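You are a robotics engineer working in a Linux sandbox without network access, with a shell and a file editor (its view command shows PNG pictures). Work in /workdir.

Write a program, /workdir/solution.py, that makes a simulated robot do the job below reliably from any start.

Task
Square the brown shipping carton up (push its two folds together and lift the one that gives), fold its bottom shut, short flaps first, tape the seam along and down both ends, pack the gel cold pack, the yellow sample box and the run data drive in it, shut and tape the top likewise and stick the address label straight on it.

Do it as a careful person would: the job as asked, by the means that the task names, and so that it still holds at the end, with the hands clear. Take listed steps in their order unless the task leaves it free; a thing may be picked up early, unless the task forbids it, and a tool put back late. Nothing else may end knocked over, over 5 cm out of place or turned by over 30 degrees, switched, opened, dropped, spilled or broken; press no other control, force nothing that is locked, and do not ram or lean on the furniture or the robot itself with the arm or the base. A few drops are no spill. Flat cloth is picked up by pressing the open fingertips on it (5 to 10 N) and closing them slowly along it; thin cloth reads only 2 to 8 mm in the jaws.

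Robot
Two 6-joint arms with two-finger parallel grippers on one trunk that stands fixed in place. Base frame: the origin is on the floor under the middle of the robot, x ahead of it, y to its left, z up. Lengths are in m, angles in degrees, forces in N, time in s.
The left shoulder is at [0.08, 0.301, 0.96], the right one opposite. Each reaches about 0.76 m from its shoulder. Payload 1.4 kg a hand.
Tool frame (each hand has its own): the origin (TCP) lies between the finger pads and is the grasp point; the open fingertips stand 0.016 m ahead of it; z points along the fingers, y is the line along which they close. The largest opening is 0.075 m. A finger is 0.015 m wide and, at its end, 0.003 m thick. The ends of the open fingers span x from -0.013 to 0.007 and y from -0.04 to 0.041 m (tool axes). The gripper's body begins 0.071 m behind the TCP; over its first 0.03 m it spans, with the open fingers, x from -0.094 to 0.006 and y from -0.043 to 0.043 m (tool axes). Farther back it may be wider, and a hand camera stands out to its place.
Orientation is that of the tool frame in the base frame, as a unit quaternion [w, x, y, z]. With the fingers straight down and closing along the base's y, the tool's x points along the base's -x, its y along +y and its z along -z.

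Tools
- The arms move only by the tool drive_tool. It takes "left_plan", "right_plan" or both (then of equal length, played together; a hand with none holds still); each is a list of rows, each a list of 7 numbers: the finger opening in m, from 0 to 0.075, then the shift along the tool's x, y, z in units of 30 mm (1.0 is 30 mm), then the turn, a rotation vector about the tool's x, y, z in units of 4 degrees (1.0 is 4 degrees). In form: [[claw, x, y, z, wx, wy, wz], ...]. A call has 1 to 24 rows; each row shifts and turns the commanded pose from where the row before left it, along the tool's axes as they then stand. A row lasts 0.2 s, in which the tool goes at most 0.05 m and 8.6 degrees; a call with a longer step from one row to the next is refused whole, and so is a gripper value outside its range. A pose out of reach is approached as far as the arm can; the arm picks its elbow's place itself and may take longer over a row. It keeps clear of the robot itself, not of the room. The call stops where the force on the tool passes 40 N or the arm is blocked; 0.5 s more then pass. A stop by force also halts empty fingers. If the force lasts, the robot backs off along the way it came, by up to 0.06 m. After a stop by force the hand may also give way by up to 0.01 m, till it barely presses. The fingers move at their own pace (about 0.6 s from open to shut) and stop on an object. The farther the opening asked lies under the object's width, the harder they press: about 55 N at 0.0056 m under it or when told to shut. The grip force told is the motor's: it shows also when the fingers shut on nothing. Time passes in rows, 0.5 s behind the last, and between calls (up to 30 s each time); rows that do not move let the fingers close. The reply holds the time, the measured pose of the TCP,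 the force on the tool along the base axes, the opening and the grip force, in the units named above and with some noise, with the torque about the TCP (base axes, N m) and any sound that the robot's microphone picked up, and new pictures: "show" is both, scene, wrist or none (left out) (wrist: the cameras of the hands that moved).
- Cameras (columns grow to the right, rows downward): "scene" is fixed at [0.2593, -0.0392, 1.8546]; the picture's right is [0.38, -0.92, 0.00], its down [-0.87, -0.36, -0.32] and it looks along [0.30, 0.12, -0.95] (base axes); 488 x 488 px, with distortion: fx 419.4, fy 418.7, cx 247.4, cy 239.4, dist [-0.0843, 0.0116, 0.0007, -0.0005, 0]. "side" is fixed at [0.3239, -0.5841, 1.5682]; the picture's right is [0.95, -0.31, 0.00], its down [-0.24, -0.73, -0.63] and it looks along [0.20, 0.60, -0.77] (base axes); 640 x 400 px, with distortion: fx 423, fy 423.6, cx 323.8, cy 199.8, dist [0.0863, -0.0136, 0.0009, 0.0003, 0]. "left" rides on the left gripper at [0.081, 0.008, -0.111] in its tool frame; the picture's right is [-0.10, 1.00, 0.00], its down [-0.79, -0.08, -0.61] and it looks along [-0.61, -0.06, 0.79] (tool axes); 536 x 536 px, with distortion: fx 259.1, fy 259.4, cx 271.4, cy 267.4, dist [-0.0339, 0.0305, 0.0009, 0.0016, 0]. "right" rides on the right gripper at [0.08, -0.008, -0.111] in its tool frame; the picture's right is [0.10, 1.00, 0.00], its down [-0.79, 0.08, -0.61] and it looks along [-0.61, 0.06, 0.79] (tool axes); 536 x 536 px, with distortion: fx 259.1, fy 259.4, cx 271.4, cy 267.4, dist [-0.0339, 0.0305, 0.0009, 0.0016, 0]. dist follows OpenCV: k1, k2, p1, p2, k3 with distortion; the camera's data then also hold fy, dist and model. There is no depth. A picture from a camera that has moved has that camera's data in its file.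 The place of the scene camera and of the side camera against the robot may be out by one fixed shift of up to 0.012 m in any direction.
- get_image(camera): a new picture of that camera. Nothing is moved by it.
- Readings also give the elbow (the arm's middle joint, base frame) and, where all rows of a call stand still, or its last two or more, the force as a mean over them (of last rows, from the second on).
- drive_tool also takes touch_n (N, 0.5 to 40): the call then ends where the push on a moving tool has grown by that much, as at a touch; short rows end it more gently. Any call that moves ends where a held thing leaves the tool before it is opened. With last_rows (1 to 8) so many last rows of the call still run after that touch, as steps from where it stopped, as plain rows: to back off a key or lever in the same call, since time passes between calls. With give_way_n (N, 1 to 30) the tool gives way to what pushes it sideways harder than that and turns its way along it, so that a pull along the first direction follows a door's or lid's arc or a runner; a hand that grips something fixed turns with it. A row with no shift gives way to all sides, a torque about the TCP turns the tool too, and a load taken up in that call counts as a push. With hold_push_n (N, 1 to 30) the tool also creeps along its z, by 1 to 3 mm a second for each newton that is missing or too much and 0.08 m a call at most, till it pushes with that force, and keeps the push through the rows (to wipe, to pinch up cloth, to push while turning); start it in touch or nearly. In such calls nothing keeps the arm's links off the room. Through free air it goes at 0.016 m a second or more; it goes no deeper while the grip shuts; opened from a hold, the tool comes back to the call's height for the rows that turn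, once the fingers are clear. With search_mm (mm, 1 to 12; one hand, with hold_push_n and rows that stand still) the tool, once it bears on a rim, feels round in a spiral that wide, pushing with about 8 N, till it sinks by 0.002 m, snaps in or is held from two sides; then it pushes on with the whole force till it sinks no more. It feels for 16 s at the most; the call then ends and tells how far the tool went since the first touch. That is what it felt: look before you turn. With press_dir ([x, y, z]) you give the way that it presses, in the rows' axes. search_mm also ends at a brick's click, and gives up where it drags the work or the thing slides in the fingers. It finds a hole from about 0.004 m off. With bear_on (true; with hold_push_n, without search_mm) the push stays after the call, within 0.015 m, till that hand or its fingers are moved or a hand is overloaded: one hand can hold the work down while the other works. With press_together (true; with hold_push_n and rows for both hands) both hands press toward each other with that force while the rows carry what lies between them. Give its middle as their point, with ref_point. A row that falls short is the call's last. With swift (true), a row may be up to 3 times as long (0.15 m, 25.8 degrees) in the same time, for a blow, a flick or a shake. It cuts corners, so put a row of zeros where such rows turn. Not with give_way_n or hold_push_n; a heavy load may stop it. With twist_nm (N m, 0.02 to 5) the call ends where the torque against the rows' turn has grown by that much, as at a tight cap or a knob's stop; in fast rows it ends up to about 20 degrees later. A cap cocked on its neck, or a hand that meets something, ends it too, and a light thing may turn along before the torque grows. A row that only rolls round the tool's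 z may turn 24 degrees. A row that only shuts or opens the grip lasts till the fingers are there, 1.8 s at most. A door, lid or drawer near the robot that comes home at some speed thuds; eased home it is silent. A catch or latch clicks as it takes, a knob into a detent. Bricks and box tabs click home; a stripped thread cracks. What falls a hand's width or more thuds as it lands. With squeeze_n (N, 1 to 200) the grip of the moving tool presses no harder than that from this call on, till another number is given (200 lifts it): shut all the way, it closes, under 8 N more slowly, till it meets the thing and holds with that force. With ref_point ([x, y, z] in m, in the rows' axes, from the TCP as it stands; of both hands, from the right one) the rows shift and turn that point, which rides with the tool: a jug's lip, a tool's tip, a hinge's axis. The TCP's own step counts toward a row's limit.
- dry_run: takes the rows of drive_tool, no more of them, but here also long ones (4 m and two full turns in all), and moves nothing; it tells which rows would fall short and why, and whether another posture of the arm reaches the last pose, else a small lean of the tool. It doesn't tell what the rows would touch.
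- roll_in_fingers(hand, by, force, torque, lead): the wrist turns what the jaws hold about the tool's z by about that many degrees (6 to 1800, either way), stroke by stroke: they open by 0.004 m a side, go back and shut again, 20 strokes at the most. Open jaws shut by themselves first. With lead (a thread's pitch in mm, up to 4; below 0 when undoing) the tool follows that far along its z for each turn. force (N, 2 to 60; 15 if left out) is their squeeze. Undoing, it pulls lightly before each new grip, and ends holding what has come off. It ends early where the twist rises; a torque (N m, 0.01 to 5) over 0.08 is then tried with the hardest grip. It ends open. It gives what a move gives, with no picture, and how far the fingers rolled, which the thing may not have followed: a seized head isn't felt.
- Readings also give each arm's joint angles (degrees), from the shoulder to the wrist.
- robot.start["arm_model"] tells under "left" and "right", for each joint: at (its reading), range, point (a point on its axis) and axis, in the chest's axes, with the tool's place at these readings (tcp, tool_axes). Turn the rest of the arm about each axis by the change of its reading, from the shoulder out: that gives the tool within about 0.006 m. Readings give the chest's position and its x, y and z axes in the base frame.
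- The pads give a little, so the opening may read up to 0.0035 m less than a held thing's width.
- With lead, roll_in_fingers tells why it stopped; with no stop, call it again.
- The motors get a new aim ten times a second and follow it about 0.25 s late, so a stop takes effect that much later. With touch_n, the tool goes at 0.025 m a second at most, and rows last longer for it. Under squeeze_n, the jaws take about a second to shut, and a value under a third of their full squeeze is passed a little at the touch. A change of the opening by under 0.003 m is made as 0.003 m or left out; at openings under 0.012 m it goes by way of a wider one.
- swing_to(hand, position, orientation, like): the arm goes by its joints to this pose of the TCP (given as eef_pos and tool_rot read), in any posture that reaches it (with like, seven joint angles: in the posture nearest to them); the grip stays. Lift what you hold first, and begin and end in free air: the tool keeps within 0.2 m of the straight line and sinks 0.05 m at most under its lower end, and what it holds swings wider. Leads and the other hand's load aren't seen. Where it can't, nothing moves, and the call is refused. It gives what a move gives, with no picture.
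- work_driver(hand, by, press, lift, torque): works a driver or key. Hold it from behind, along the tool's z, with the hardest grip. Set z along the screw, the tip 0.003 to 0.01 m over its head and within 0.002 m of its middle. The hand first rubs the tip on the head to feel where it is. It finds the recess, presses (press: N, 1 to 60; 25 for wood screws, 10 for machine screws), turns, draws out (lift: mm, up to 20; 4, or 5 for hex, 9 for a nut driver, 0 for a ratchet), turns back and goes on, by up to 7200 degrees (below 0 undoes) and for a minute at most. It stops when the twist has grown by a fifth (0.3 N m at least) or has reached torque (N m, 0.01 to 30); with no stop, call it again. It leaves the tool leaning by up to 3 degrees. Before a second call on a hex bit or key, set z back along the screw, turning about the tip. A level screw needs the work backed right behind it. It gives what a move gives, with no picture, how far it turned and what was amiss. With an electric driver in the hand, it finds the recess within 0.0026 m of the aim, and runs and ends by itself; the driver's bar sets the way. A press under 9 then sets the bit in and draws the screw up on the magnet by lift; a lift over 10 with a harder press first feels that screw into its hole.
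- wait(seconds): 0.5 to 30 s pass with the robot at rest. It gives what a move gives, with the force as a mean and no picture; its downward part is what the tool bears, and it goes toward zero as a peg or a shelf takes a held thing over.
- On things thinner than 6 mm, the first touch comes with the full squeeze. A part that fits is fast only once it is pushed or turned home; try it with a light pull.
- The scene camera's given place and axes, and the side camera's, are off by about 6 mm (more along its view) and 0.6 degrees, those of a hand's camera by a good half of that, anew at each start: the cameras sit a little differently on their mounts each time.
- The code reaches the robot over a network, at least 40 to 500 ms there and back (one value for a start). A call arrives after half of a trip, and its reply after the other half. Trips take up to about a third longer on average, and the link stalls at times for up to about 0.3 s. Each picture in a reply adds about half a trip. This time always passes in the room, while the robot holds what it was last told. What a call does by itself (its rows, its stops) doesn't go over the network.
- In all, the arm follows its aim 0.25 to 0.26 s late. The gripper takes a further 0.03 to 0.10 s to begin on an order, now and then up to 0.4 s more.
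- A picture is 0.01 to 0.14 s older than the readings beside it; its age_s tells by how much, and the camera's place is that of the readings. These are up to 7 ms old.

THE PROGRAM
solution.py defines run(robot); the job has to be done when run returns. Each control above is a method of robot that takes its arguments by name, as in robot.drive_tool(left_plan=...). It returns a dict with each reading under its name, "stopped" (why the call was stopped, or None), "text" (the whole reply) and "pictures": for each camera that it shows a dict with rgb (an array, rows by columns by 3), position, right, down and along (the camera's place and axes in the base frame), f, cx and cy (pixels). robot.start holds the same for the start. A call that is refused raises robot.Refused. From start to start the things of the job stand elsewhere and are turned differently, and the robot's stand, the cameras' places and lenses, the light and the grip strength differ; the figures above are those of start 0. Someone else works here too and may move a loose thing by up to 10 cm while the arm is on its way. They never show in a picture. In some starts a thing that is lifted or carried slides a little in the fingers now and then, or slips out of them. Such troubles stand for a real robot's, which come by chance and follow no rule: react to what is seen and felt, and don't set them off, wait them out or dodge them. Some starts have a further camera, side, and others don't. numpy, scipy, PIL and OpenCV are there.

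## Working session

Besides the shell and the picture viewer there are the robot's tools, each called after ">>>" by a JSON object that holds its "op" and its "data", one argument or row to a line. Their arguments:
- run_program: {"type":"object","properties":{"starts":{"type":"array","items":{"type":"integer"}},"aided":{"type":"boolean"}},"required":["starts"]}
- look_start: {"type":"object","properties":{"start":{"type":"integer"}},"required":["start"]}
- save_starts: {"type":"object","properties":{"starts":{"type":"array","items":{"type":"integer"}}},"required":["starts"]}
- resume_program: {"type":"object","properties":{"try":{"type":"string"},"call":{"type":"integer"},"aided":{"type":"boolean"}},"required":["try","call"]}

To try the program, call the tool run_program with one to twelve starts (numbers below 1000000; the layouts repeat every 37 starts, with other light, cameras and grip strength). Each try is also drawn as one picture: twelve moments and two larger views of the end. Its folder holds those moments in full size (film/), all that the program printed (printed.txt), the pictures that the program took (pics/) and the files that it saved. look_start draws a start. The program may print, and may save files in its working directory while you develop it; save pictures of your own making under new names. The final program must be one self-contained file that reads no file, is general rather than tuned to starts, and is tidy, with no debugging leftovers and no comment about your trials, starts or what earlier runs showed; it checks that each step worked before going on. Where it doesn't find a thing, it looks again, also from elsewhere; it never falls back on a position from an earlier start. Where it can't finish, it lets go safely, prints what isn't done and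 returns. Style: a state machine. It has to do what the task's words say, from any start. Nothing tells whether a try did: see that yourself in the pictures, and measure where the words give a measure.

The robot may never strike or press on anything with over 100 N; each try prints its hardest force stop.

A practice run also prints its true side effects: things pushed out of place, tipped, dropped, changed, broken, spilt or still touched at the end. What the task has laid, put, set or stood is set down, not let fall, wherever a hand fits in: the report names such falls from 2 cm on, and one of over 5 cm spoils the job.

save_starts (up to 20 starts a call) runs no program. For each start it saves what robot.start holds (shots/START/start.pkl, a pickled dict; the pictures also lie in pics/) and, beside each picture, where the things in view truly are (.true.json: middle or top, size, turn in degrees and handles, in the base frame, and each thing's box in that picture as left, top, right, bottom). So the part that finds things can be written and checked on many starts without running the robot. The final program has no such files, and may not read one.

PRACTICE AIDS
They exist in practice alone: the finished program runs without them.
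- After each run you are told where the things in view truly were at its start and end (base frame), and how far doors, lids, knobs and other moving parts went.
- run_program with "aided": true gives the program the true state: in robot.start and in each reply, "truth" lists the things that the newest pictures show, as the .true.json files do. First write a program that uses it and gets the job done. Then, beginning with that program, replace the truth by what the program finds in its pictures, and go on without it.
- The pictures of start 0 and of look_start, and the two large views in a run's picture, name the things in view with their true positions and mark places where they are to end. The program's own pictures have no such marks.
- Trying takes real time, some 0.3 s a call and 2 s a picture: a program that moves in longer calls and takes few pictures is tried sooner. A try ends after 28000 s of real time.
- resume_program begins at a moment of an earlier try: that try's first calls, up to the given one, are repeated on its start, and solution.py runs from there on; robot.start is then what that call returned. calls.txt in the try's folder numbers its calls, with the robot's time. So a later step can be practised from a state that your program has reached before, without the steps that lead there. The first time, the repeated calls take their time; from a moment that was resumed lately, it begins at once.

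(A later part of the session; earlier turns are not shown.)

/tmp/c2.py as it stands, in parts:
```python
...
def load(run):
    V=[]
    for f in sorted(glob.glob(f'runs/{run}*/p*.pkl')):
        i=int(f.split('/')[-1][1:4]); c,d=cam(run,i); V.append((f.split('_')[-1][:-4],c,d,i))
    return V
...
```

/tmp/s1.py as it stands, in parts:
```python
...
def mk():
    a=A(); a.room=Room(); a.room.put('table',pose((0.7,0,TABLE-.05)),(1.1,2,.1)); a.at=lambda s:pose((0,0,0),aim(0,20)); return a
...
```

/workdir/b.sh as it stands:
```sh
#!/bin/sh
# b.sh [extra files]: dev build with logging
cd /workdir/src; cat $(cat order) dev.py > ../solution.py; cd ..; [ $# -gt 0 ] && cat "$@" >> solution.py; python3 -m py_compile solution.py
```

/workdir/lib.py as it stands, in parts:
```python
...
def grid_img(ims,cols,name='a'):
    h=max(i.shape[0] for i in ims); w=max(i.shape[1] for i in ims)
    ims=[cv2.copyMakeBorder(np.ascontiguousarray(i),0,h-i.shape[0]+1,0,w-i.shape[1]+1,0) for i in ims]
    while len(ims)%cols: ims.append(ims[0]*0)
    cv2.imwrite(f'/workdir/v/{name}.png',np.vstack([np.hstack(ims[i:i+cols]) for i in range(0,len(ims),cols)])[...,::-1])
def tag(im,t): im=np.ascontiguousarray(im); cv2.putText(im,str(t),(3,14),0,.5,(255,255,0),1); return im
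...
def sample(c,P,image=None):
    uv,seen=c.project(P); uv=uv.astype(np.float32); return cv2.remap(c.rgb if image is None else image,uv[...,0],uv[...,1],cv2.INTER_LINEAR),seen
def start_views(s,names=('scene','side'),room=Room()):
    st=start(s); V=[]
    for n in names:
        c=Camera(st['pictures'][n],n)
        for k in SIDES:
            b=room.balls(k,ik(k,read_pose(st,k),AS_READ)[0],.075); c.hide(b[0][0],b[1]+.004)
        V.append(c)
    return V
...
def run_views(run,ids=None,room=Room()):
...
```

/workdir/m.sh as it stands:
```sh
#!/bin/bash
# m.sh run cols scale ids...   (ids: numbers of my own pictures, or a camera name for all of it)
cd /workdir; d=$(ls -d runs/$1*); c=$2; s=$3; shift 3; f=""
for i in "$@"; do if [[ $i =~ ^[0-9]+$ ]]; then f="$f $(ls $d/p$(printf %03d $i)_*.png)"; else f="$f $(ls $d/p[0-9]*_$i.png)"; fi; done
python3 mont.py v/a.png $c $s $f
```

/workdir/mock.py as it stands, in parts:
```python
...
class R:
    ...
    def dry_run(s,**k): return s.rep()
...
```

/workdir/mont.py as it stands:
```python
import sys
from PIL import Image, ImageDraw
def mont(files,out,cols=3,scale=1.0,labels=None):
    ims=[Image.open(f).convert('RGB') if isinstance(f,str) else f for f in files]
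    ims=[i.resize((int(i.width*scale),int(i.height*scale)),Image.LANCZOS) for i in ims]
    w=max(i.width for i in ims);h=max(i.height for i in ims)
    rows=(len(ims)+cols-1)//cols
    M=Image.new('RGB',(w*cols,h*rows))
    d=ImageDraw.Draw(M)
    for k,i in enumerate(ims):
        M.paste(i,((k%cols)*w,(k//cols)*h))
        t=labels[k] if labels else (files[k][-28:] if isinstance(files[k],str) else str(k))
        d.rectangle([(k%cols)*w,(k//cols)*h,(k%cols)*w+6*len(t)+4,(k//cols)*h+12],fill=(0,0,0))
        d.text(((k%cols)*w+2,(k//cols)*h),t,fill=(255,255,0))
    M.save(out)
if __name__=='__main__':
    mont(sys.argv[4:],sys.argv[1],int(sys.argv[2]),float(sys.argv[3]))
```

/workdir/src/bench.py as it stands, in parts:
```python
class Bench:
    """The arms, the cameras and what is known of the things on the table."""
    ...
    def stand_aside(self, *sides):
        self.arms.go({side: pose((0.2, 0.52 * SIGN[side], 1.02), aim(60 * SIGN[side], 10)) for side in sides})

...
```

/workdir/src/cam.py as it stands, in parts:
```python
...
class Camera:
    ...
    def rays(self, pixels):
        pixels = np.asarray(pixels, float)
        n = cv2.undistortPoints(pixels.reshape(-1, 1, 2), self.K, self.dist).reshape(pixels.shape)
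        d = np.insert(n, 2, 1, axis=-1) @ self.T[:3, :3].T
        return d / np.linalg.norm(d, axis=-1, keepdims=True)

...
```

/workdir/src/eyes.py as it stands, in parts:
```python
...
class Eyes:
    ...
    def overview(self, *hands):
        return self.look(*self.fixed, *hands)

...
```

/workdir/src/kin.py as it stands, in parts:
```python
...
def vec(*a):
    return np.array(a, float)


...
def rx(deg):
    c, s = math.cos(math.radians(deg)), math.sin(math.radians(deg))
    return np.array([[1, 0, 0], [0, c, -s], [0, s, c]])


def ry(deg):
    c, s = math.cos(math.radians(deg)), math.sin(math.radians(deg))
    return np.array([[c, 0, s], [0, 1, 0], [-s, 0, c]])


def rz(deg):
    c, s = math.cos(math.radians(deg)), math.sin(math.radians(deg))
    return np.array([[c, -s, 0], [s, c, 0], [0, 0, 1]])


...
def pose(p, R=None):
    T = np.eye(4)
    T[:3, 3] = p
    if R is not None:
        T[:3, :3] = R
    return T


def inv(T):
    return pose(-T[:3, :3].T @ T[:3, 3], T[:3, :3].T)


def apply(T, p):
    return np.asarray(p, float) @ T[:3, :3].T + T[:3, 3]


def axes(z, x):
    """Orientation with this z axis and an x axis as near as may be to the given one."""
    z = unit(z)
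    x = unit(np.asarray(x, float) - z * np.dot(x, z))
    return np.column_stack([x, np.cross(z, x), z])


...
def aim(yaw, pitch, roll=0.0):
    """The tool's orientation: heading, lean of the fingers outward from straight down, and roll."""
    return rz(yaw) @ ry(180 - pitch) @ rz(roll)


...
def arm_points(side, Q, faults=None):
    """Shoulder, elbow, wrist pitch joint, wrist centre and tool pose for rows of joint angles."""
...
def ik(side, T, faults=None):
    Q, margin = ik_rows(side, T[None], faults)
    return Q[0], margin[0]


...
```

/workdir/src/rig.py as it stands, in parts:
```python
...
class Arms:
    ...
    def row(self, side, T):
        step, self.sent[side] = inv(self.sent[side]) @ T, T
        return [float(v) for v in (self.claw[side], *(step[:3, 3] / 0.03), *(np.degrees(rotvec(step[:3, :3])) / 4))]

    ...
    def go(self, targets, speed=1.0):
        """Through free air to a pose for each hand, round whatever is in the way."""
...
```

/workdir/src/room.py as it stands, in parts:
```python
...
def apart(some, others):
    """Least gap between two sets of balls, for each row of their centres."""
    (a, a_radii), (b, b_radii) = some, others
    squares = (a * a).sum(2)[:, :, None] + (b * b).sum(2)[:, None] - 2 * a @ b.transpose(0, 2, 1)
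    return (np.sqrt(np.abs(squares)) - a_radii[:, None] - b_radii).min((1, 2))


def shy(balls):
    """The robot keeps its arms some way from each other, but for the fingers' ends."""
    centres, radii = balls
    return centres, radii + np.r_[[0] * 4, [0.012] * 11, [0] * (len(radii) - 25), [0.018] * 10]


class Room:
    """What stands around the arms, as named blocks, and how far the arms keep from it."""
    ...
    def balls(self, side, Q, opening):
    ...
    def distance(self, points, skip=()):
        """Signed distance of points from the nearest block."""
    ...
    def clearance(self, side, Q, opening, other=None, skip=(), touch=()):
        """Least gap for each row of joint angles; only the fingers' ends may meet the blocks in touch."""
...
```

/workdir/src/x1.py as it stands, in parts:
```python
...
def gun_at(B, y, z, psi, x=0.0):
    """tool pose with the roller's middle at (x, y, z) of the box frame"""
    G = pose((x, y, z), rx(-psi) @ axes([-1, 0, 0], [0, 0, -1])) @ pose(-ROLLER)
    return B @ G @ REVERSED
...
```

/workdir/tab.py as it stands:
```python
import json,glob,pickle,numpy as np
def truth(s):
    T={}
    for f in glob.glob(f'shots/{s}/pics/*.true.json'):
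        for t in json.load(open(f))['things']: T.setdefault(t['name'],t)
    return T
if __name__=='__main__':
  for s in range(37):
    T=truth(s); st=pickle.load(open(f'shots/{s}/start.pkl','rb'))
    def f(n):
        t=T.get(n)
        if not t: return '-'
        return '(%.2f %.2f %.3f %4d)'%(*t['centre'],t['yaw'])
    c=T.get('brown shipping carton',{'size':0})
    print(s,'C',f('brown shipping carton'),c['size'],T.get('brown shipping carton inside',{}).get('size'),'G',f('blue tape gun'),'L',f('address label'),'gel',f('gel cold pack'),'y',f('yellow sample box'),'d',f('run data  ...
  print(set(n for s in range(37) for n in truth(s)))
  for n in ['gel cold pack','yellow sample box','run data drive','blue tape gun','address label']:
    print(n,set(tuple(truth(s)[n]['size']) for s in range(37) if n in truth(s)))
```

```bash
cd /workdir && cat > /tmp/s2.py <<'E'
exec(open('/tmp/s1.py').read().split("if __name__")[0])
a=mk(); room=a.room
for x,y,w in ((.42,-.06,40),(.42,0,50),(.42,0,60),(.42,.06,75),(.46,0,60)):
  B=pose((x,y,.792),rz(w))
  for lam in (-30,-15,0,15,30):
    REVERSED=pose((0.03,0,-0.008),ry(-lam)@axes([0,0,-1],[1,0,0])); b=inv(REVERSED); room.load['right']=np.column_stack([apply(b,GUN_BALLS[:,:3]),GUN_BALLS[:,3]])
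    o=[]
    for yy,z,p in ((-.136,-.055,-20),(.136,-.055,55)):
        T=gun_at(B,yy,TOP+z,p); q,m=ik('right',T); o+=[q.round(),round(m),room.clearance('right',q,.022).round(3)]
    print(x,y,w,lam,*o,arm_points('right',q)[3].round(2))
E
python3 /tmp/s2.py
```

```text
0.42 -0.06 40 -30 [  -5.   52.  120. -115.   61.   40.] -27 [0.035] [  76.   49.  134. -110.  101.  -62.] -22 [-0.061] [[0.14 0.03 0.91]]
0.42 -0.06 40 -15 [ -7.  40. 123. -91.  50.  33.] -3 [0.035] [ 82.  42. 132. -93. 119. -61.] -5 [-0.027] [[0.11 0.05 0.93]]
0.42 -0.06 40 0 [ -8.  30. 119. -58.  42.  20.] 30 [0.035] [ 85.  36. 125. -71. 135. -55.] 17 [-0.003] [[0.09 0.08 0.96]]
0.42 -0.06 40 15 [ -7.  26. 106. -19.  40.   3.] 38 [0.035] [ 87.  34. 113. -41. 148. -42.] 30 [-0.011] [[0.08 0.12 0.98]]
0.42 -0.06 40 30 [ -6.  31.  85.  19.  42. -13.] 40 [0.035] [ 87.  38.  92.   4. 156. -17.] 22 [-0.001] [[0.09 0.16 1.  ]]
0.42 0 50 -30 [   5.   56.  107. -106.   60.   40.] -18 [0.035] [  79.   49.  132. -108.   93.  -60.] -20 [-0.061] [[0.13 0.04 0.91]]
0.42 0 50 -15 [  3.  46. 109. -84.  50.  33.] 4 [0.035] [ 84.  42. 131. -92. 112. -59.] -4 [-0.026] [[0.1  0.06 0.93]]
0.42 0 50 0 [  2.  37. 105. -52.  42.  20.] 36 [0.035] [ 88.  36. 125. -71. 128. -55.] 17 [-0.003] [[0.07 0.09 0.96]]
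0.42 0 50 15 [  2.  35.  91. -14.  39.   3.] 37 [0.035] [ 90.  34. 114. -44. 142. -45.] 36 [-0.021] [[0.06 0.12 0.98]]
0.42 0 50 30 [  4.  42.  66.  26.  42. -13.] 40 [0.035] [ 91.  37.  96.  -6. 151. -26.] 27 [-0.001] [[0.05 0.16 1.  ]]
0.42 0 60 -30 [   6.   63.   91. -100.   53.   46.] -12 [0.035] [  77.   47.  144. -118.   82.  -56.] -30 [-0.061] [[ 0.13 -0.01  0.91]]
0.42 0 60 -15 [  5.  54.  94. -78.  42.  37.] 10 [0.035] [  84.   37.  145. -101.  101.  -58.] -13 [-0.025] [[0.09 0.   0.93]]
0.42 0 60 0 [  4.  46.  89. -45.  34.  20.] 32 [0.035] [ 90.  29. 141. -80. 120. -55.] 8 [-0.003] [[0.06 0.02 0.96]]
0.42 0 60 15 [ 5. 46. 71. -0. 33. -2.] 31 [0.035] [ 93.  25. 132. -55. 135. -47.] 33 [-0.021] [[0.04 0.06 0.98]]
0.42 0 60 30 [  6.  65.  22.  54.  37. -22.] -3 [0.035] [ 94.  25. 117. -22. 146. -33.] 32 [-0.001] [[0.03 0.09 1.  ]]
0.42 0.06 75 -30 [ 16.  79.  56. -83.  49.  50.] 5 [0.027] [  74.   48.  147. -123.   65.  -51.] -35 [-0.063] [[ 0.14 -0.03  0.91]]
0.42 0.06 75 -15 [ 14.  70.  59. -63.  37.  40.] 25 [0.035] [  81.   36.  151. -106.   84.  -55.] -18 [-0.025] [[ 0.1  -0.02  0.93]]
0.42 0.06 75 0 [ 14.  66.  51. -27.  29.  20.] 23 [0.035] [ 88.  26. 149. -85. 103. -55.] 3 [-0.007] [[ 0.07 -0.01  0.96]]
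0.42 0.06 75 15 [15. 76. 14. 31. 28. -7.] -21 [0.03] [ 94.  19. 142. -61. 121. -51.] 27 [-0.021] [[0.04 0.02 0.98]]
0.42 0.06 75 30 [ 17.  72.  14.  61.  34. -29.] -83 [0.011] [ 97.  19. 130. -35. 134. -42.] 44 [-0.007] [[0.02 0.05 1.  ]]
0.46 0 60 -30 [  6.  69.  76. -91.  53.  46.] -3 [0.035] [  70.   48.  141. -116.   75.  -54.] -28 [-0.061] [[ 0.17 -0.01  0.91]]
0.46 0 60 -15 [  4.  61.  78. -71.  42.  37.] 17 [0.035] [  77.   38.  144. -100.   94.  -57.] -12 [-0.025] [[0.13 0.   0.93]]
0.46 0 60 0 [  4.  55.  73. -37.  34.  20.] 32 [0.035] [ 82.  29. 140. -80. 112. -55.] 8 [-0.003] [[0.1  0.02 0.96]]
0.46 0 60 15 [ 5. 58. 49. 10. 32. -3.] 20 [0.035] [ 86.  25. 132. -56. 128. -49.] 32 [0.006] [[0.08 0.06 0.98]]
0.46 0 60 30 [  6.  71.  14.  57.  37. -23.] -41 [0.023] [ 89.  25. 118. -27. 141. -37.] 37 [-0.001] [[0.07 0.09 1.  ]]
```

```bash
cd /workdir && cat > /tmp/o1.py <<'E'
exec(open('/workdir/lib.py').read())
import sys
ims=[]
for s in map(int,sys.argv[1:]):
    V=start_views(s,('scene',)); k=220
    X,Y=np.meshgrid(1.0-np.arange(int(.9*k))/k,.75-np.arange(int(1.55*k))/k,indexing='ij'); P=np.stack([X,Y,X*0+.74],-1)
    im=sample(V[0],P)[0].copy()
    for x in (.2,.3,.4): im[int((1-x)*k),::3]=(255,0,0)
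    for y in (-.6,-.3,0,.3): im[::3,int((.75-y)*k)]=(255,0,0)
    ims.append(tag(im,s))
grid_img(ims,4)
E
python3 /tmp/o1.py 0 21 16 26 5 25 2 10 15 20 36 3 14 22 8 23
```

```text
(no output)
```

View /workdir/v/a.png

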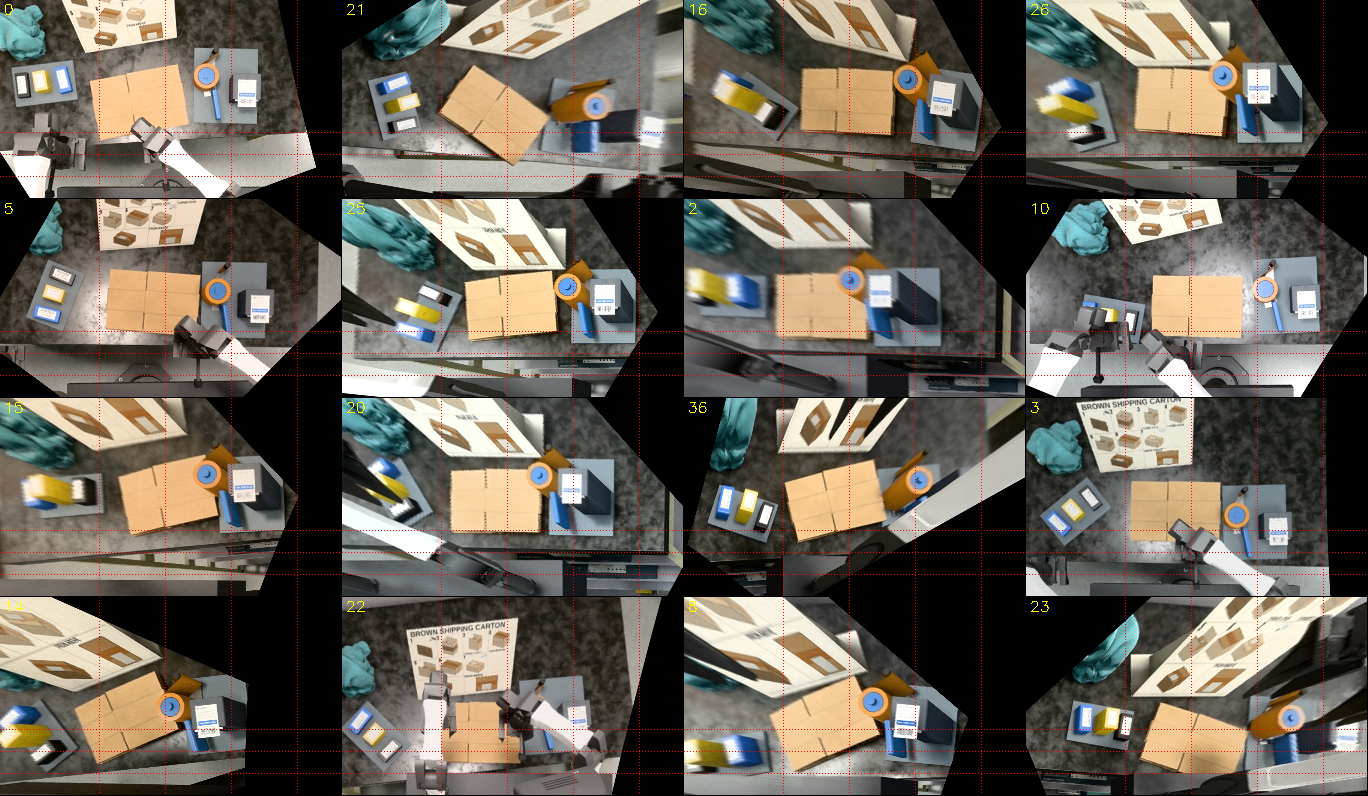

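```bash
cd /workdir && sed -n '/^def run/,$p' runs/050_start3/solution.py; python3 - <<'E'
import pickle
D=pickle.load(open('/workdir/runs/050_start3/dry.pkl','rb'))
print(len(D)); print([d[-1] for d in D if 'body' in d[-1]][0][:900])
E
cat /tmp/d1.py | head -20
```

```text
def run(robot):
    DEV['job'] = b = Bench(robot); a = b.arms; b.stand_aside(*SIDES); rnd = np.random.default_rng(3); room = Room(); out = []; q0 = dict(a.told); sent = dict(a.sent)
    def draw(k, lo, hi):
        T = poses(rnd.uniform(lo, hi, (len(ATTITUDES), 3)), ATTITUDES); Q, m = ik_rows(k, T); Q = Q[m > 5]; return Q[rnd.integers(len(Q))]
    while len(out) < 500:
        mode = len(out) % 5; op = rnd.choice([0.0, 0.075])
        q = both(lambda k: draw(k, (0.25, -0.1, 0.8), (0.55, 0.25, 1.1)))
        if mode == 3: q['right'] = draw('right', (0.15, 0.1, 0.95), (0.35, 0.25, 1.12))
        if mode == 4: q = dict(left=draw('left', (0.12, 0, 0.76), (0.33, 0.45, 1.0)), right=q0['right'])
        t = np.linspace(0, 1, 300); Q = both(lambda k: q0[k] + t[:, None] * (q[k] - q0[k]))
        own = np.minimum(*[room.clearance(k, Q[k], op) for k in SIDES]); g = own if mode == 4 else apart(*[room.balls(k, Q[k], op) for k in SIDES])
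        if g.min() > -0.01: continue
        j = np.argmax(g < -0.01); i = np.argmax(g < (0.045 if mode == 4 else 0.075))
        if i < 10 or j - i > 60 or (mode != 4 and own[:j].min() < 0.03) or min(ik_rows(k, arm_points(k, Q[k][:j])[4])[1].min() for k in SIDES) < 0: continue
        tt = np.r_[np.linspace(0, t[i], 7)[1:-1], np.linspace(t[i], t[j], 19)]; Q = both(lambda k: q0[k] + tt[:, None] * (q[k] - q0[k])); a.sent = dict(sent); a.claw = both(lambda k: float(op))
        try: r = robot.dry_run(**{k + '_plan': [a.row(k, fk(k, x)) for x in Q[k]] for k in SIDES})['text']
        except robot.Refused as e: r = 'refused ' + str(e)
        out.append((mode, op, Q, r))
    pickle.dump(out, open('dry.pkl', 'wb'))
500
left hand would fall short: row 12, 13, 14, 15, 16, 17, 18, 19, 20, 21, 22, 23, 24 (row 12: the arm would meet the robot's body; short by 0.006 m and 2.0 degrees; no clear posture reaches the last pose from here; it does with the tool turned by [-3.0, 29.0, -6.0] degrees about the base axes)
exec(open('/workdir/lib.py').read())
import re
from collections import defaultdict,Counter
D=pickle.load(open('runs/050_start3/dry.pkl','rb')); room=Room()
N=['tip']*2+['fin']*2+['fb']*4+['body']*4+['motor','cam','brk','wrist','pitch','elbow','fore','fore','fore','up','up','up','sh']
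S=defaultdict(list); print(Counter(m for d in D for m in re.findall(r'\(row \d+: ([^;]*)',d[3])))
for mode,op,Q,r in D:
    m=[int(x) for x in re.findall(r'\(row (\d+): the arm would meet the '+('robot' if mode==4 else 'other'),r)]; i=min(m)-1 if m else 23
    if not m and 'every' not in r: continue
    a,b=(room.balls(k,Q[k][i],op) for k in SIDES)
    if mode==4:
        g=room.distance(a[0][0])[:-1]-a[1][:-1]; G=np.linalg.norm(a[0][0][:-10,None]-a[0][0][-3:],axis=2)-a[1][:-10,None]-a[1][-3:]; u,v=np.unravel_index(G.argmin(),G.shape)
        key,val=(('stand',N[g.argmin()]),g.min()) if g.min()<G.min() else (('own',N[u],N[v-3]),G.min())
    else:
        G=np.linalg.norm(a[0][0][:,None]-b[0][0],axis=2)-a[1][:,None]-b[1]; u,v=np.unravel_index(G.argmin(),G.shape); key,val=tuple(sorted((N[u],N[v]))),G.min()
    S[key].append(val if m else -.02)
for k,v in sorted(S.items()):
    if len(v)>3: print(k,len(v),(np.percentile(v,[10,50,90,100])*1000).round())
```

```bash
cd /workdir && cat > /tmp/e51.py <<'E'

def run(robot):
    DEV['job'] = b = Bench(robot); a = b.arms; b.stand_aside('left'); rnd = np.random.default_rng(3); out = []
    def gun(B, z, psi, lam, skew): return B @ pose((0, .136, .0525 + z), ry(skew) @ rx(-psi) @ axes([-1, 0, 0], [0, 0, -1])) @ pose((-.235, .033, 0)) @ pose((0.03, 0, -0.008), ry(-lam) @ axes([0, 0, -1], [1, 0, 0]))
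    a.claw['right'] = 0.022; a.go(dict(right=gun(pose((.44, 0, .792), rz(55)), .1, 55, 0, 0))); sent = dict(a.sent); b.eyes.overview()
    for n in range(400):
        p = (*rnd.uniform((.36, -.12, 25), (.52, .14, 85)), rnd.uniform(50, 65), rnd.choice([0, 8, 16]), rnd.uniform(0, 15)); B = pose((*p[:2], .792), rz(p[2]))
        T = np.array([gun(B, z, *p[3:]) for z in np.r_[.12, np.linspace(.06, -.094, 23)]]); a.sent = dict(sent)
        if ik('right', T[0])[1] < 0: continue
        try: r = robot.dry_run(right_plan=[a.row('right', t) for t in T])['text']
        except robot.Refused as e: r = 'refused ' + str(e)
        out.append((p, T, r))
    pickle.dump(out, open('dry.pkl', 'wb'))
E
./b.sh /tmp/e51.py
```

```text
(no output)
```

>>> {"op": "run_program", "data": {
  "starts": [10],
  "aided": true
}}

```text
start 10: the program ran to its end; ended at 65 s after 328 calls; force stops 0; side effects: none; picture: runs/051_start10/film.png
truly, at the start (base frame, m): brown shipping carton middle [0.51, 0.068, 0.742], turned -92.0 degrees; gel cold pack middle [0.471, 0.462, 0.757], turned 176.0 degrees; brown shipping carton inside top [0.466, 0.069, 0.828], turned -92.0 degrees; yellow sample box middle [0.454, 0.372, 0.765], turned 173.0 degrees; run data drive middle [0.438, 0.281, 0.754], turned 169.0 degrees; address label middle [0.503, -0.495, 0.821], turned -87.0 degrees; brown shipping carton left bottom flap middle [0.421, 0.106, 0.749], turned to 0.0 degrees (shut 90.0, open 0.0); brown shipping carton back bottom flap middle [0.412, -0.099, 0.752], turned to 0.0 degrees (shut 90.0, open 0.0); brown shipping carton front bottom flap middle [0.417, 0.071, 0.742], turned to 0.0 degrees (shut 90.0, open 0.0); brown shipping carton right bottom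 flap middle [0.415, -0.134, 0.745], turned to -0.0 degrees (shut 90.0, open 0.0); outgoing goods board middle [0.454, 0.372, 0.742], turned 170.0 degrees; brown shipping carton left wall middle [0.511, 0.103, 0.749], turned to 2.0 degrees (shut 90.0, open 0.0); brown shipping carton back wall middle [0.506, -0.102, 0.752], turned to 178.0 degrees (shut 90.0, open 0.0); brown shipping carton left top flap middle [0.601, 0.101, 0.749], turned to 0.0 degrees (shut 90.0, open 0.0); brown shipping carton front top flap middle [0.604, 0.066, 0.742], turned to 0.0 degrees (shut 90.0, open 0.0); brown shipping carton back top flap middle [0.599, -0.104, 0.752], turned to 0.0 degrees (shut 90.0, open 0.0)
truly, at the end (base frame, m): brown shipping carton middle [0.51, 0.068, 0.742], turned -92.0 degrees; gel cold pack middle [0.471, 0.462, 0.757], turned 176.0 degrees; brown shipping carton inside top [0.466, 0.069, 0.828], turned -92.0 degrees; yellow sample box middle [0.454, 0.372, 0.765], turned 173.0 degrees; run data drive middle [0.438, 0.281, 0.754], turned 169.0 degrees; address label middle [0.503, -0.495, 0.821], turned -87.0 degrees; brown shipping carton left bottom flap middle [0.421, 0.106, 0.749], turned to 0.0 degrees (shut 90.0, open 0.0); brown shipping carton front bottom flap middle [0.417, 0.071, 0.742], turned to 0.0 degrees (shut 90.0, open 0.0); outgoing goods board middle [0.454, 0.372, 0.742], turned 170.0 degrees; brown shipping carton left wall middle [0.511, 0.103, 0.749], turned to 2.0 degrees (shut 90.0, open 0.0)
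truly, parts that move: brown shipping carton left bottom flap turns from 90 (shut) to 0 (open) degrees: 0 at the start, 0 to 0 on the way, 0 at the end; brown shipping carton back bottom flap turns from 90 (shut) to 0 (open) degrees: 0 at the start, 0 to 0 on the way, 0 at the end; brown shipping carton front bottom flap turns from 90 (shut) to 0 (open) degrees: 0 at the start, 0 to 0 on the way, 0 at the end; brown shipping carton right bottom flap turns from 90 (shut) to 0 (open) degrees: -0 at the start, -0 to -0 on the way, -0 at the end; brown shipping carton left wall turns from 90 (shut) to 0 (open) degrees: 2 at the start, 2 to 2 on the way, 2 at the end; brown shipping carton back wall turns from 90 (shut) to 0 (open) degrees: 178 at the start, 178 to 178 on the way, 178 at the end; brown shipping carton left top flap turns from 90 (shut) to 0 (open) degrees: 0 at the start, 0 to 0 on the way, 0 at the end; brown shipping carton front top flap turns from 90 (shut) to 0 (open) degrees: 0 at the start, 0 to 0 on the way, 0 at the end
```

```bash
cd /workdir && cat > /tmp/d3.py <<'E'
exec(open('/workdir/lib.py').read())
import re
from collections import Counter
D=pickle.load(open('runs/051_start10/dry.pkl','rb')); room=Room()
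print(Counter(m for d in D for m in re.findall(r'\(row \d+: ([^;]*)',d[2]) or [d[2][:30]]))
import matplotlib; matplotlib.use('Agg'); import matplotlib.pyplot as plt
f,ax=plt.subplots(2,3,figsize=(14,8))
for p,T,r in D:
    m=re.findall(r'\(row (\d+): ([^;]*)',r); i=int(m[0][0])-1 if m else 23; body=bool(m) and 'body' in m[0][1]
    if i<2: continue
    q=ik('right',T[i])[0]; P=arm_points('right',q); c='r' if body else 'g'
    for j,w in enumerate((P[3][0],P[2][0],apply(T[i],(.081,0,-.111)))):
        ax[0,j].plot(w[0],w[2],c+'.'); 
    ax[1,0].scatter(*P[3][0][:2],c=[P[3][0][2]],vmin=.92,vmax=1.02,marker='o' if body else 'x',cmap='jet')
    ax[1,1].plot(P[3][0][0],room.clearance('right',q,.022),c+'.')
for a,t in zip(ax.ravel(),('wrist','pitch','cam')): a.set_title(t)
for a in ax.ravel(): a.grid()
plt.tight_layout(); plt.savefig('v/a.png',dpi=80)
E
python3 /tmp/d3.py
```

```text
Counter({'every row is in reach': 170, "the arm would meet the robot's body": 73, 'the arm would meet the other arm': 48, 'joint 4 at its end (1 is at the shoulder)': 19, 'joint 3 at its end (1 is at the shoulder)': 11, 'joint 3, 4 at its end (1 is at the shoulder)': 3})Traceback (most recent call last):
  File "/tmp/d3.py", line 6, in <module>
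    import matplotlib; matplotlib.use('Agg'); import matplotlib.pyplot as plt
    ^^^^^^^^^^^^^^^^^
ModuleNotFoundError: No module named 'matplotlib'
```

View /workdir/v/a.png

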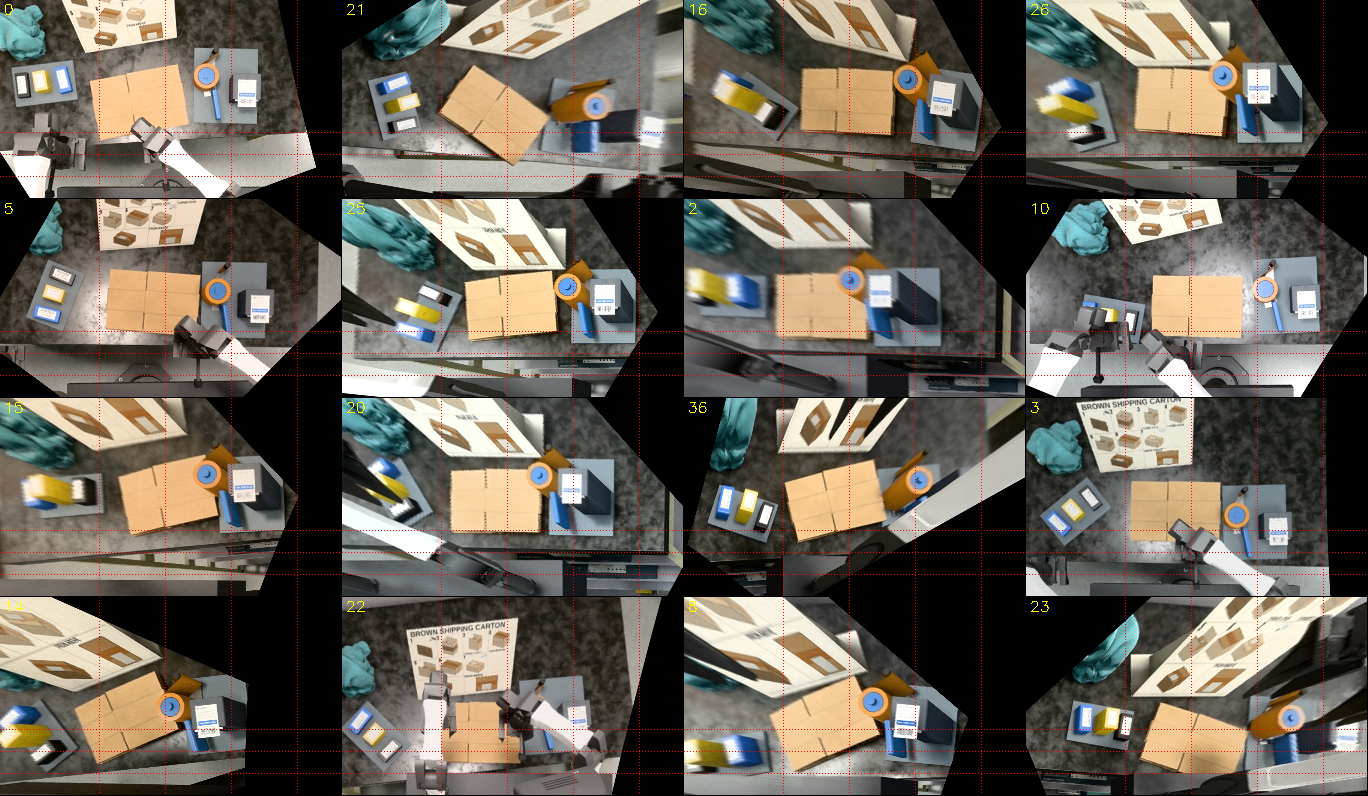

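```bash
cd /workdir && cat > /tmp/d3.py <<'E'
exec(open('/workdir/lib.py').read())
import re
D=pickle.load(open('runs/051_start10/dry.pkl','rb')); room=Room()
N=['tip']*2+['fin']*2+['fb']*4+['body']*4+['motor','cam','brk','wrist','pitch','elbow','fore','fore','fore','up','up','up','sh']
ql=ik('left',pose((0.2,0.52,1.02),aim(60,10)))[0]; L=room.balls('left',ql,.075)
out={'body':[],'other':[],'ok':[]}
for p,T,r in D:
    m=re.findall(r'\(row (\d+): ([^;]*)',r); i=int(m[0][0])-1 if m else 23; k='body' if m and 'body' in m[0][1] else 'other' if m and 'other' in m[0][1] else 'ok'
    if i<2: continue
    q=ik('right',T[i])[0]; c,rad=room.balls('right',q,.022); g=(room.distance(c[0])-rad)[:-3]; j=g.argmin()
    out[k].append((g.min(),N[j],c[0][j],c[0][15],c[0][13],apart(shy((c,rad)),shy(L))[0]))
for o in sorted(out['body'],key=lambda o:o[0])[::2]: print('%.3f'%o[0],*o[1:5])
print('ok',np.percentile([o[0] for o in out['ok']],[0,10,30,50,90]), 'arm gap ok',np.percentile([o[5] for o in out['ok']],[0,3,10]),'other',np.sort([o[5] for o in out['other']]))
E
python3 /tmp/d3.py
```

```text
-0.062 cam [ 0.119 -0.079  0.865] [ 0.002 -0.066  0.935] [ 0.119 -0.079  0.865]
-0.052 cam [ 0.13  -0.018  0.868] [0.026 0.044 0.932] [ 0.13  -0.018  0.868]
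-0.051 pitch [0.152 0.174 0.896] [0.167 0.246 0.893] [0.263 0.167 0.837]
-0.050 cam [0.132 0.077 0.872] [0.02  0.109 0.944] [0.132 0.077 0.872]
-0.050 fin [0.11  0.114 0.869] [ 0.027 -0.002  0.931] [ 0.147 -0.013  0.866]
-0.048 body [0.11  0.026 0.884] [ 0.046 -0.01   0.922] [ 0.158 -0.063  0.864]
-0.048 body [ 0.103 -0.024  0.884] [ 0.071 -0.085  0.93 ] [ 0.192 -0.073  0.867]
-0.047 body [0.117 0.    0.885] [ 0.074 -0.054  0.93 ] [ 0.196 -0.064  0.869]
-0.046 body [0.077 0.126 0.886] [0.03  0.069 0.926] [0.151 0.058 0.863]
-0.045 body [0.137 0.011 0.887] [ 0.1   -0.051  0.928] [ 0.219 -0.046  0.861]
-0.045 body [0.116 0.055 0.887] [0.058 0.007 0.923] [ 0.173 -0.025  0.856]
-0.045 body [0.062 0.015 0.887] [ 0.028 -0.048  0.929] [ 0.146 -0.039  0.862]
-0.045 cam [0.137 0.097 0.875] [0.026 0.122 0.95 ] [0.137 0.097 0.875]
-0.044 body [0.098 0.166 0.888] [0.045 0.12  0.932] [0.158 0.086 0.863]
-0.043 body [0.116 0.049 0.889] [0.06  0.014 0.938] [ 0.165 -0.039  0.869]
-0.043 body [0.14  0.187 0.889] [0.071 0.166 0.929] [0.16  0.091 0.859]
-0.042 cam [0.14  0.035 0.876] [0.06  0.127 0.939] [0.14  0.035 0.876]
-0.041 body [0.084 0.013 0.891] [ 0.033 -0.034  0.937] [ 0.148 -0.064  0.868]
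-0.039 cam [0.143 0.108 0.887] [0.031 0.129 0.961] [0.143 0.108 0.887]
-0.036 body [0.151 0.141 0.883] [0.114 0.084 0.929] [0.234 0.083 0.864]
-0.034 body [0.12  0.176 0.898] [0.109 0.098 0.921] [0.226 0.073 0.856]
-0.032 brk [ 0.141 -0.002  0.887] [0.068 0.001 0.934] [ 0.178 -0.019  0.855]
-0.032 cam [0.15  0.004 0.87 ] [0.047 0.044 0.95 ] [0.15  0.004 0.87 ]
-0.028 cam [ 0.154 -0.015  0.866] [0.048 0.014 0.948] [ 0.154 -0.015  0.866]
ok [-0.05  -0.038 -0.027 -0.018  0.018] arm gap ok [-0.016 -0.009  0.024] other [-0.032 -0.03  -0.029 -0.029 -0.025 -0.02  -0.02  -0.019 -0.018 -0.016 -0.015 -0.012 -0.011 -0.009]
```

```bash
cd /workdir && cat > /tmp/d4.py <<'E'
exec(open('/workdir/lib.py').read())
import re
from scipy.optimize import minimize
room=Room(); N=['tip']*2+['fin']*2+['fb']*4+['body']*4+['motor','cam','brk','wrist','pitch','elbow','fore','fore','fore','up','up','up','sh']
S=[]
for p,T,r in pickle.load(open('runs/051_start10/dry.pkl','rb')):
    m=re.findall(r'\(row (\d+): ([^;]*)',r); i=int(m[0][0])-1 if m else 23
    if i>=2: S.append((bool(m) and 'body' in m[0][1],*room.balls('right',ik('right',T[i])[0],.022),51))
for mode,op,Q,r in pickle.load(open('runs/050_start3/dry.pkl','rb')):
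    m=re.findall(r'\(row (\d+): ([^;]*)',r); i=int(m[0][0])-1 if m else 23
    if mode==4 and i>5 and not r.startswith('ref'):
        c,rad=room.balls('left',Q['left'][i],op)
        if apart((c[:,:-10],rad[:-10]),(c[:,-3:],rad[-3:]))[0]>.03: S.append((bool(m) and 'body' in m[0][1],c,rad,50))
hit=np.array([s[0] for s in S]); C=np.array([s[1][0][:-3] for s in S]); rad=S[0][2][:-3]
def gaps(x):
    d=np.stack([C[...,0]-x[0],np.abs(C[...,2]-(x[1]+x[2])/2)-(x[1]-x[2])/2],-1); return np.linalg.norm(np.maximum(d,0),axis=-1)+np.minimum(d.max(-1),0)-rad
def cost(x): g=gaps(x).min(1); return np.abs(g[hit]).sum()+np.maximum(-g[~hit],0).sum()
x=minimize(cost,[.12,.86,.8],method='Nelder-Mead').x; G=gaps(x); g=G.min(1); print(x,hit.sum(),np.percentile(g[hit],[0,10,50,90,100]),np.percentile(g[~hit],[0,5]))
for i in np.argsort(-g*hit)[:14]: j=G[i].argmin(); print(S[i][3],round(g[i],3),N[j],C[i,j])
E
python3 /tmp/d4.py; ./m.sh 051 2 1.2 1 2
```

```text
[0.171 0.844 0.574] 110 [-0.042 -0.013  0.001  0.021  0.048] [-0.061 -0.   ]
50 0.048 body [0.104 0.063 0.92 ]
50 0.041 body [0.163 0.104 0.912]
50 0.036 fb [0.21  0.164 0.881]
50 0.032 body [0.208 0.191 0.89 ]
51 0.029 cam [0.15  0.103 0.895]
50 0.028 tip [0.193 0.207 0.873]
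50 0.026 body [0.197 0.139 0.89 ]
50 0.026 fin [0.211 0.099 0.829]
50 0.024 fb [0.204 0.11  0.871]
50 0.024 tip [0.195 0.132 0.866]
50 0.022 cam [0.196 0.214 0.88 ]
51 0.02 cam [0.143 0.108 0.887]
50 0.019 body [0.209 0.212 0.87 ]
50 0.019 body [0.198 0.098 0.881]
```

View /workdir/v/a.png

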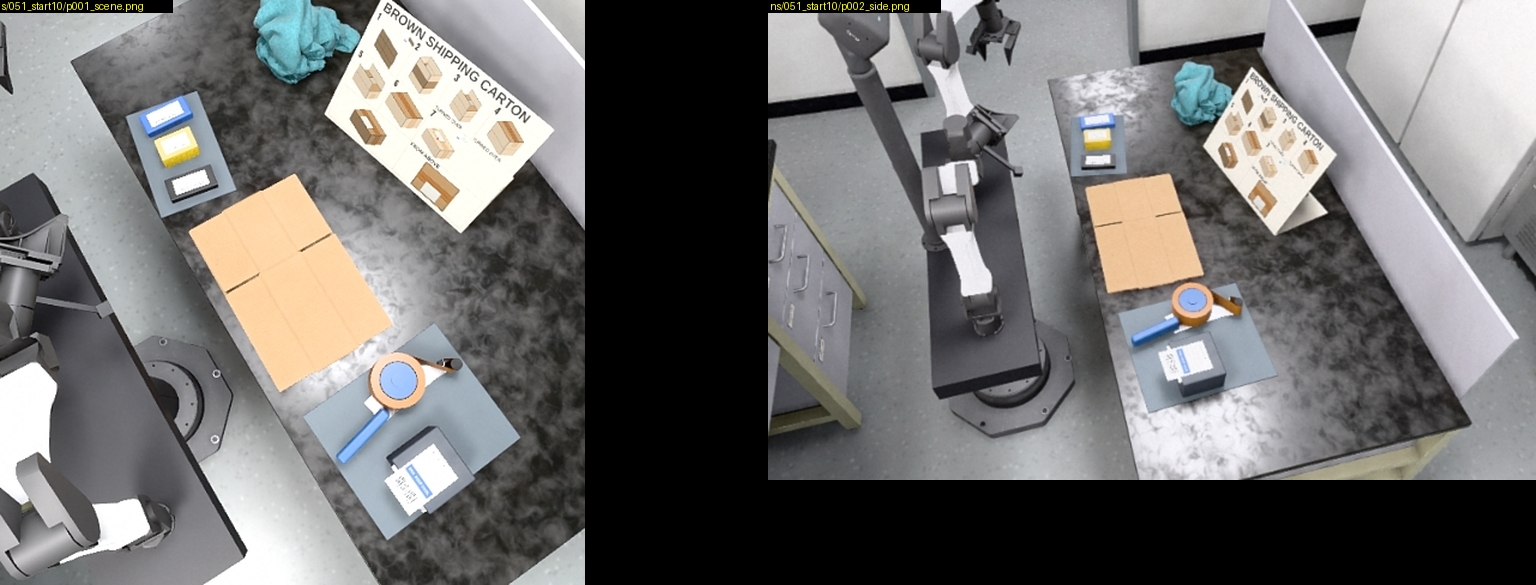

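```bash
cd /workdir && cat >> lib.py <<'E'
def tri(V,px):
    A=np.zeros((3,3)); b=np.zeros(3)
    for v,p in zip(V,px): d=v.rays(vec(*p)); M=np.eye(3)-np.outer(d,d); A+=M; b+=M@v.T[:3,3]
    return np.linalg.solve(A,b)
E
cat > /tmp/d5.py <<'E'
exec(open('/tmp/d4.py').read().split('def gaps')[0])
V=run_views('051'); print(tri(V,[(244/1.2,549/1.2),(272/1.2,366/1.2)]))
run=np.array([s[3] for s in S]); keep=[i for i in range(22) if i not in (13,14)]
def gaps(x):
    d=np.stack([C[...,0]-x[0],np.abs(C[...,2]-(x[1]+.78)/2)-(x[1]-.78)/2],-1); return (np.linalg.norm(np.maximum(d,0),axis=-1)+np.minimum(d.max(-1),0)-rad)[:,keep]
for r in (50,51):
    def cost(x): g=gaps(x).min(1); return np.abs(g[hit&(run==r)]).sum()+np.maximum(-g[~hit&(run==r)],0).sum()
    x=minimize(cost,[.15,.87],method='Nelder-Mead').x; G=gaps(x); g=G.min(1); print(r,x,np.percentile(g[hit&(run==r)],[0,10,50,90,100]),np.sort(g[~hit&(run==r)])[:4])
print([d[2] for d in pickle.load(open('runs/051_start10/dry.pkl','rb')) if 'body' in d[2]][:3])
E
python3 /tmp/d5.py
```

```text
[ 0.173 -0.434  0.846]
50 [0.178 0.846] [-0.039 -0.02   0.     0.029  0.077] [-0.05  -0.031 -0.011 -0.004]
51 [0.135 0.86 ] [-0.009 -0.005  0.     0.018  0.043] [-0.004 -0.002  0.     0.   ]
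["right hand would fall short: row 24 (row 24: the arm would meet the robot's body; short by 0.005 m and 0.0 degrees; no clear posture reaches the last pose from here; it does with the tool turned by [-7.0, 3.0, -13.0] degrees about the base axes)", "right hand would fall short: row 24 (row 24: the arm would meet the robot's body; short by 0.003 m and 0.0 degrees; no clear posture reaches the last pose from here; it does with the tool turned by [-3.0, 4.0, 14.0] degrees about the base axes)", "right hand would fall short: row 23, 24 (row 23: the arm would meet the robot's body; short by 0.008 m and 0.0 degrees; no clear posture reaches the last pose from here; it does with the tool turned by [-12.0, 7.0, -5.0] degrees about the base axes)"]
```

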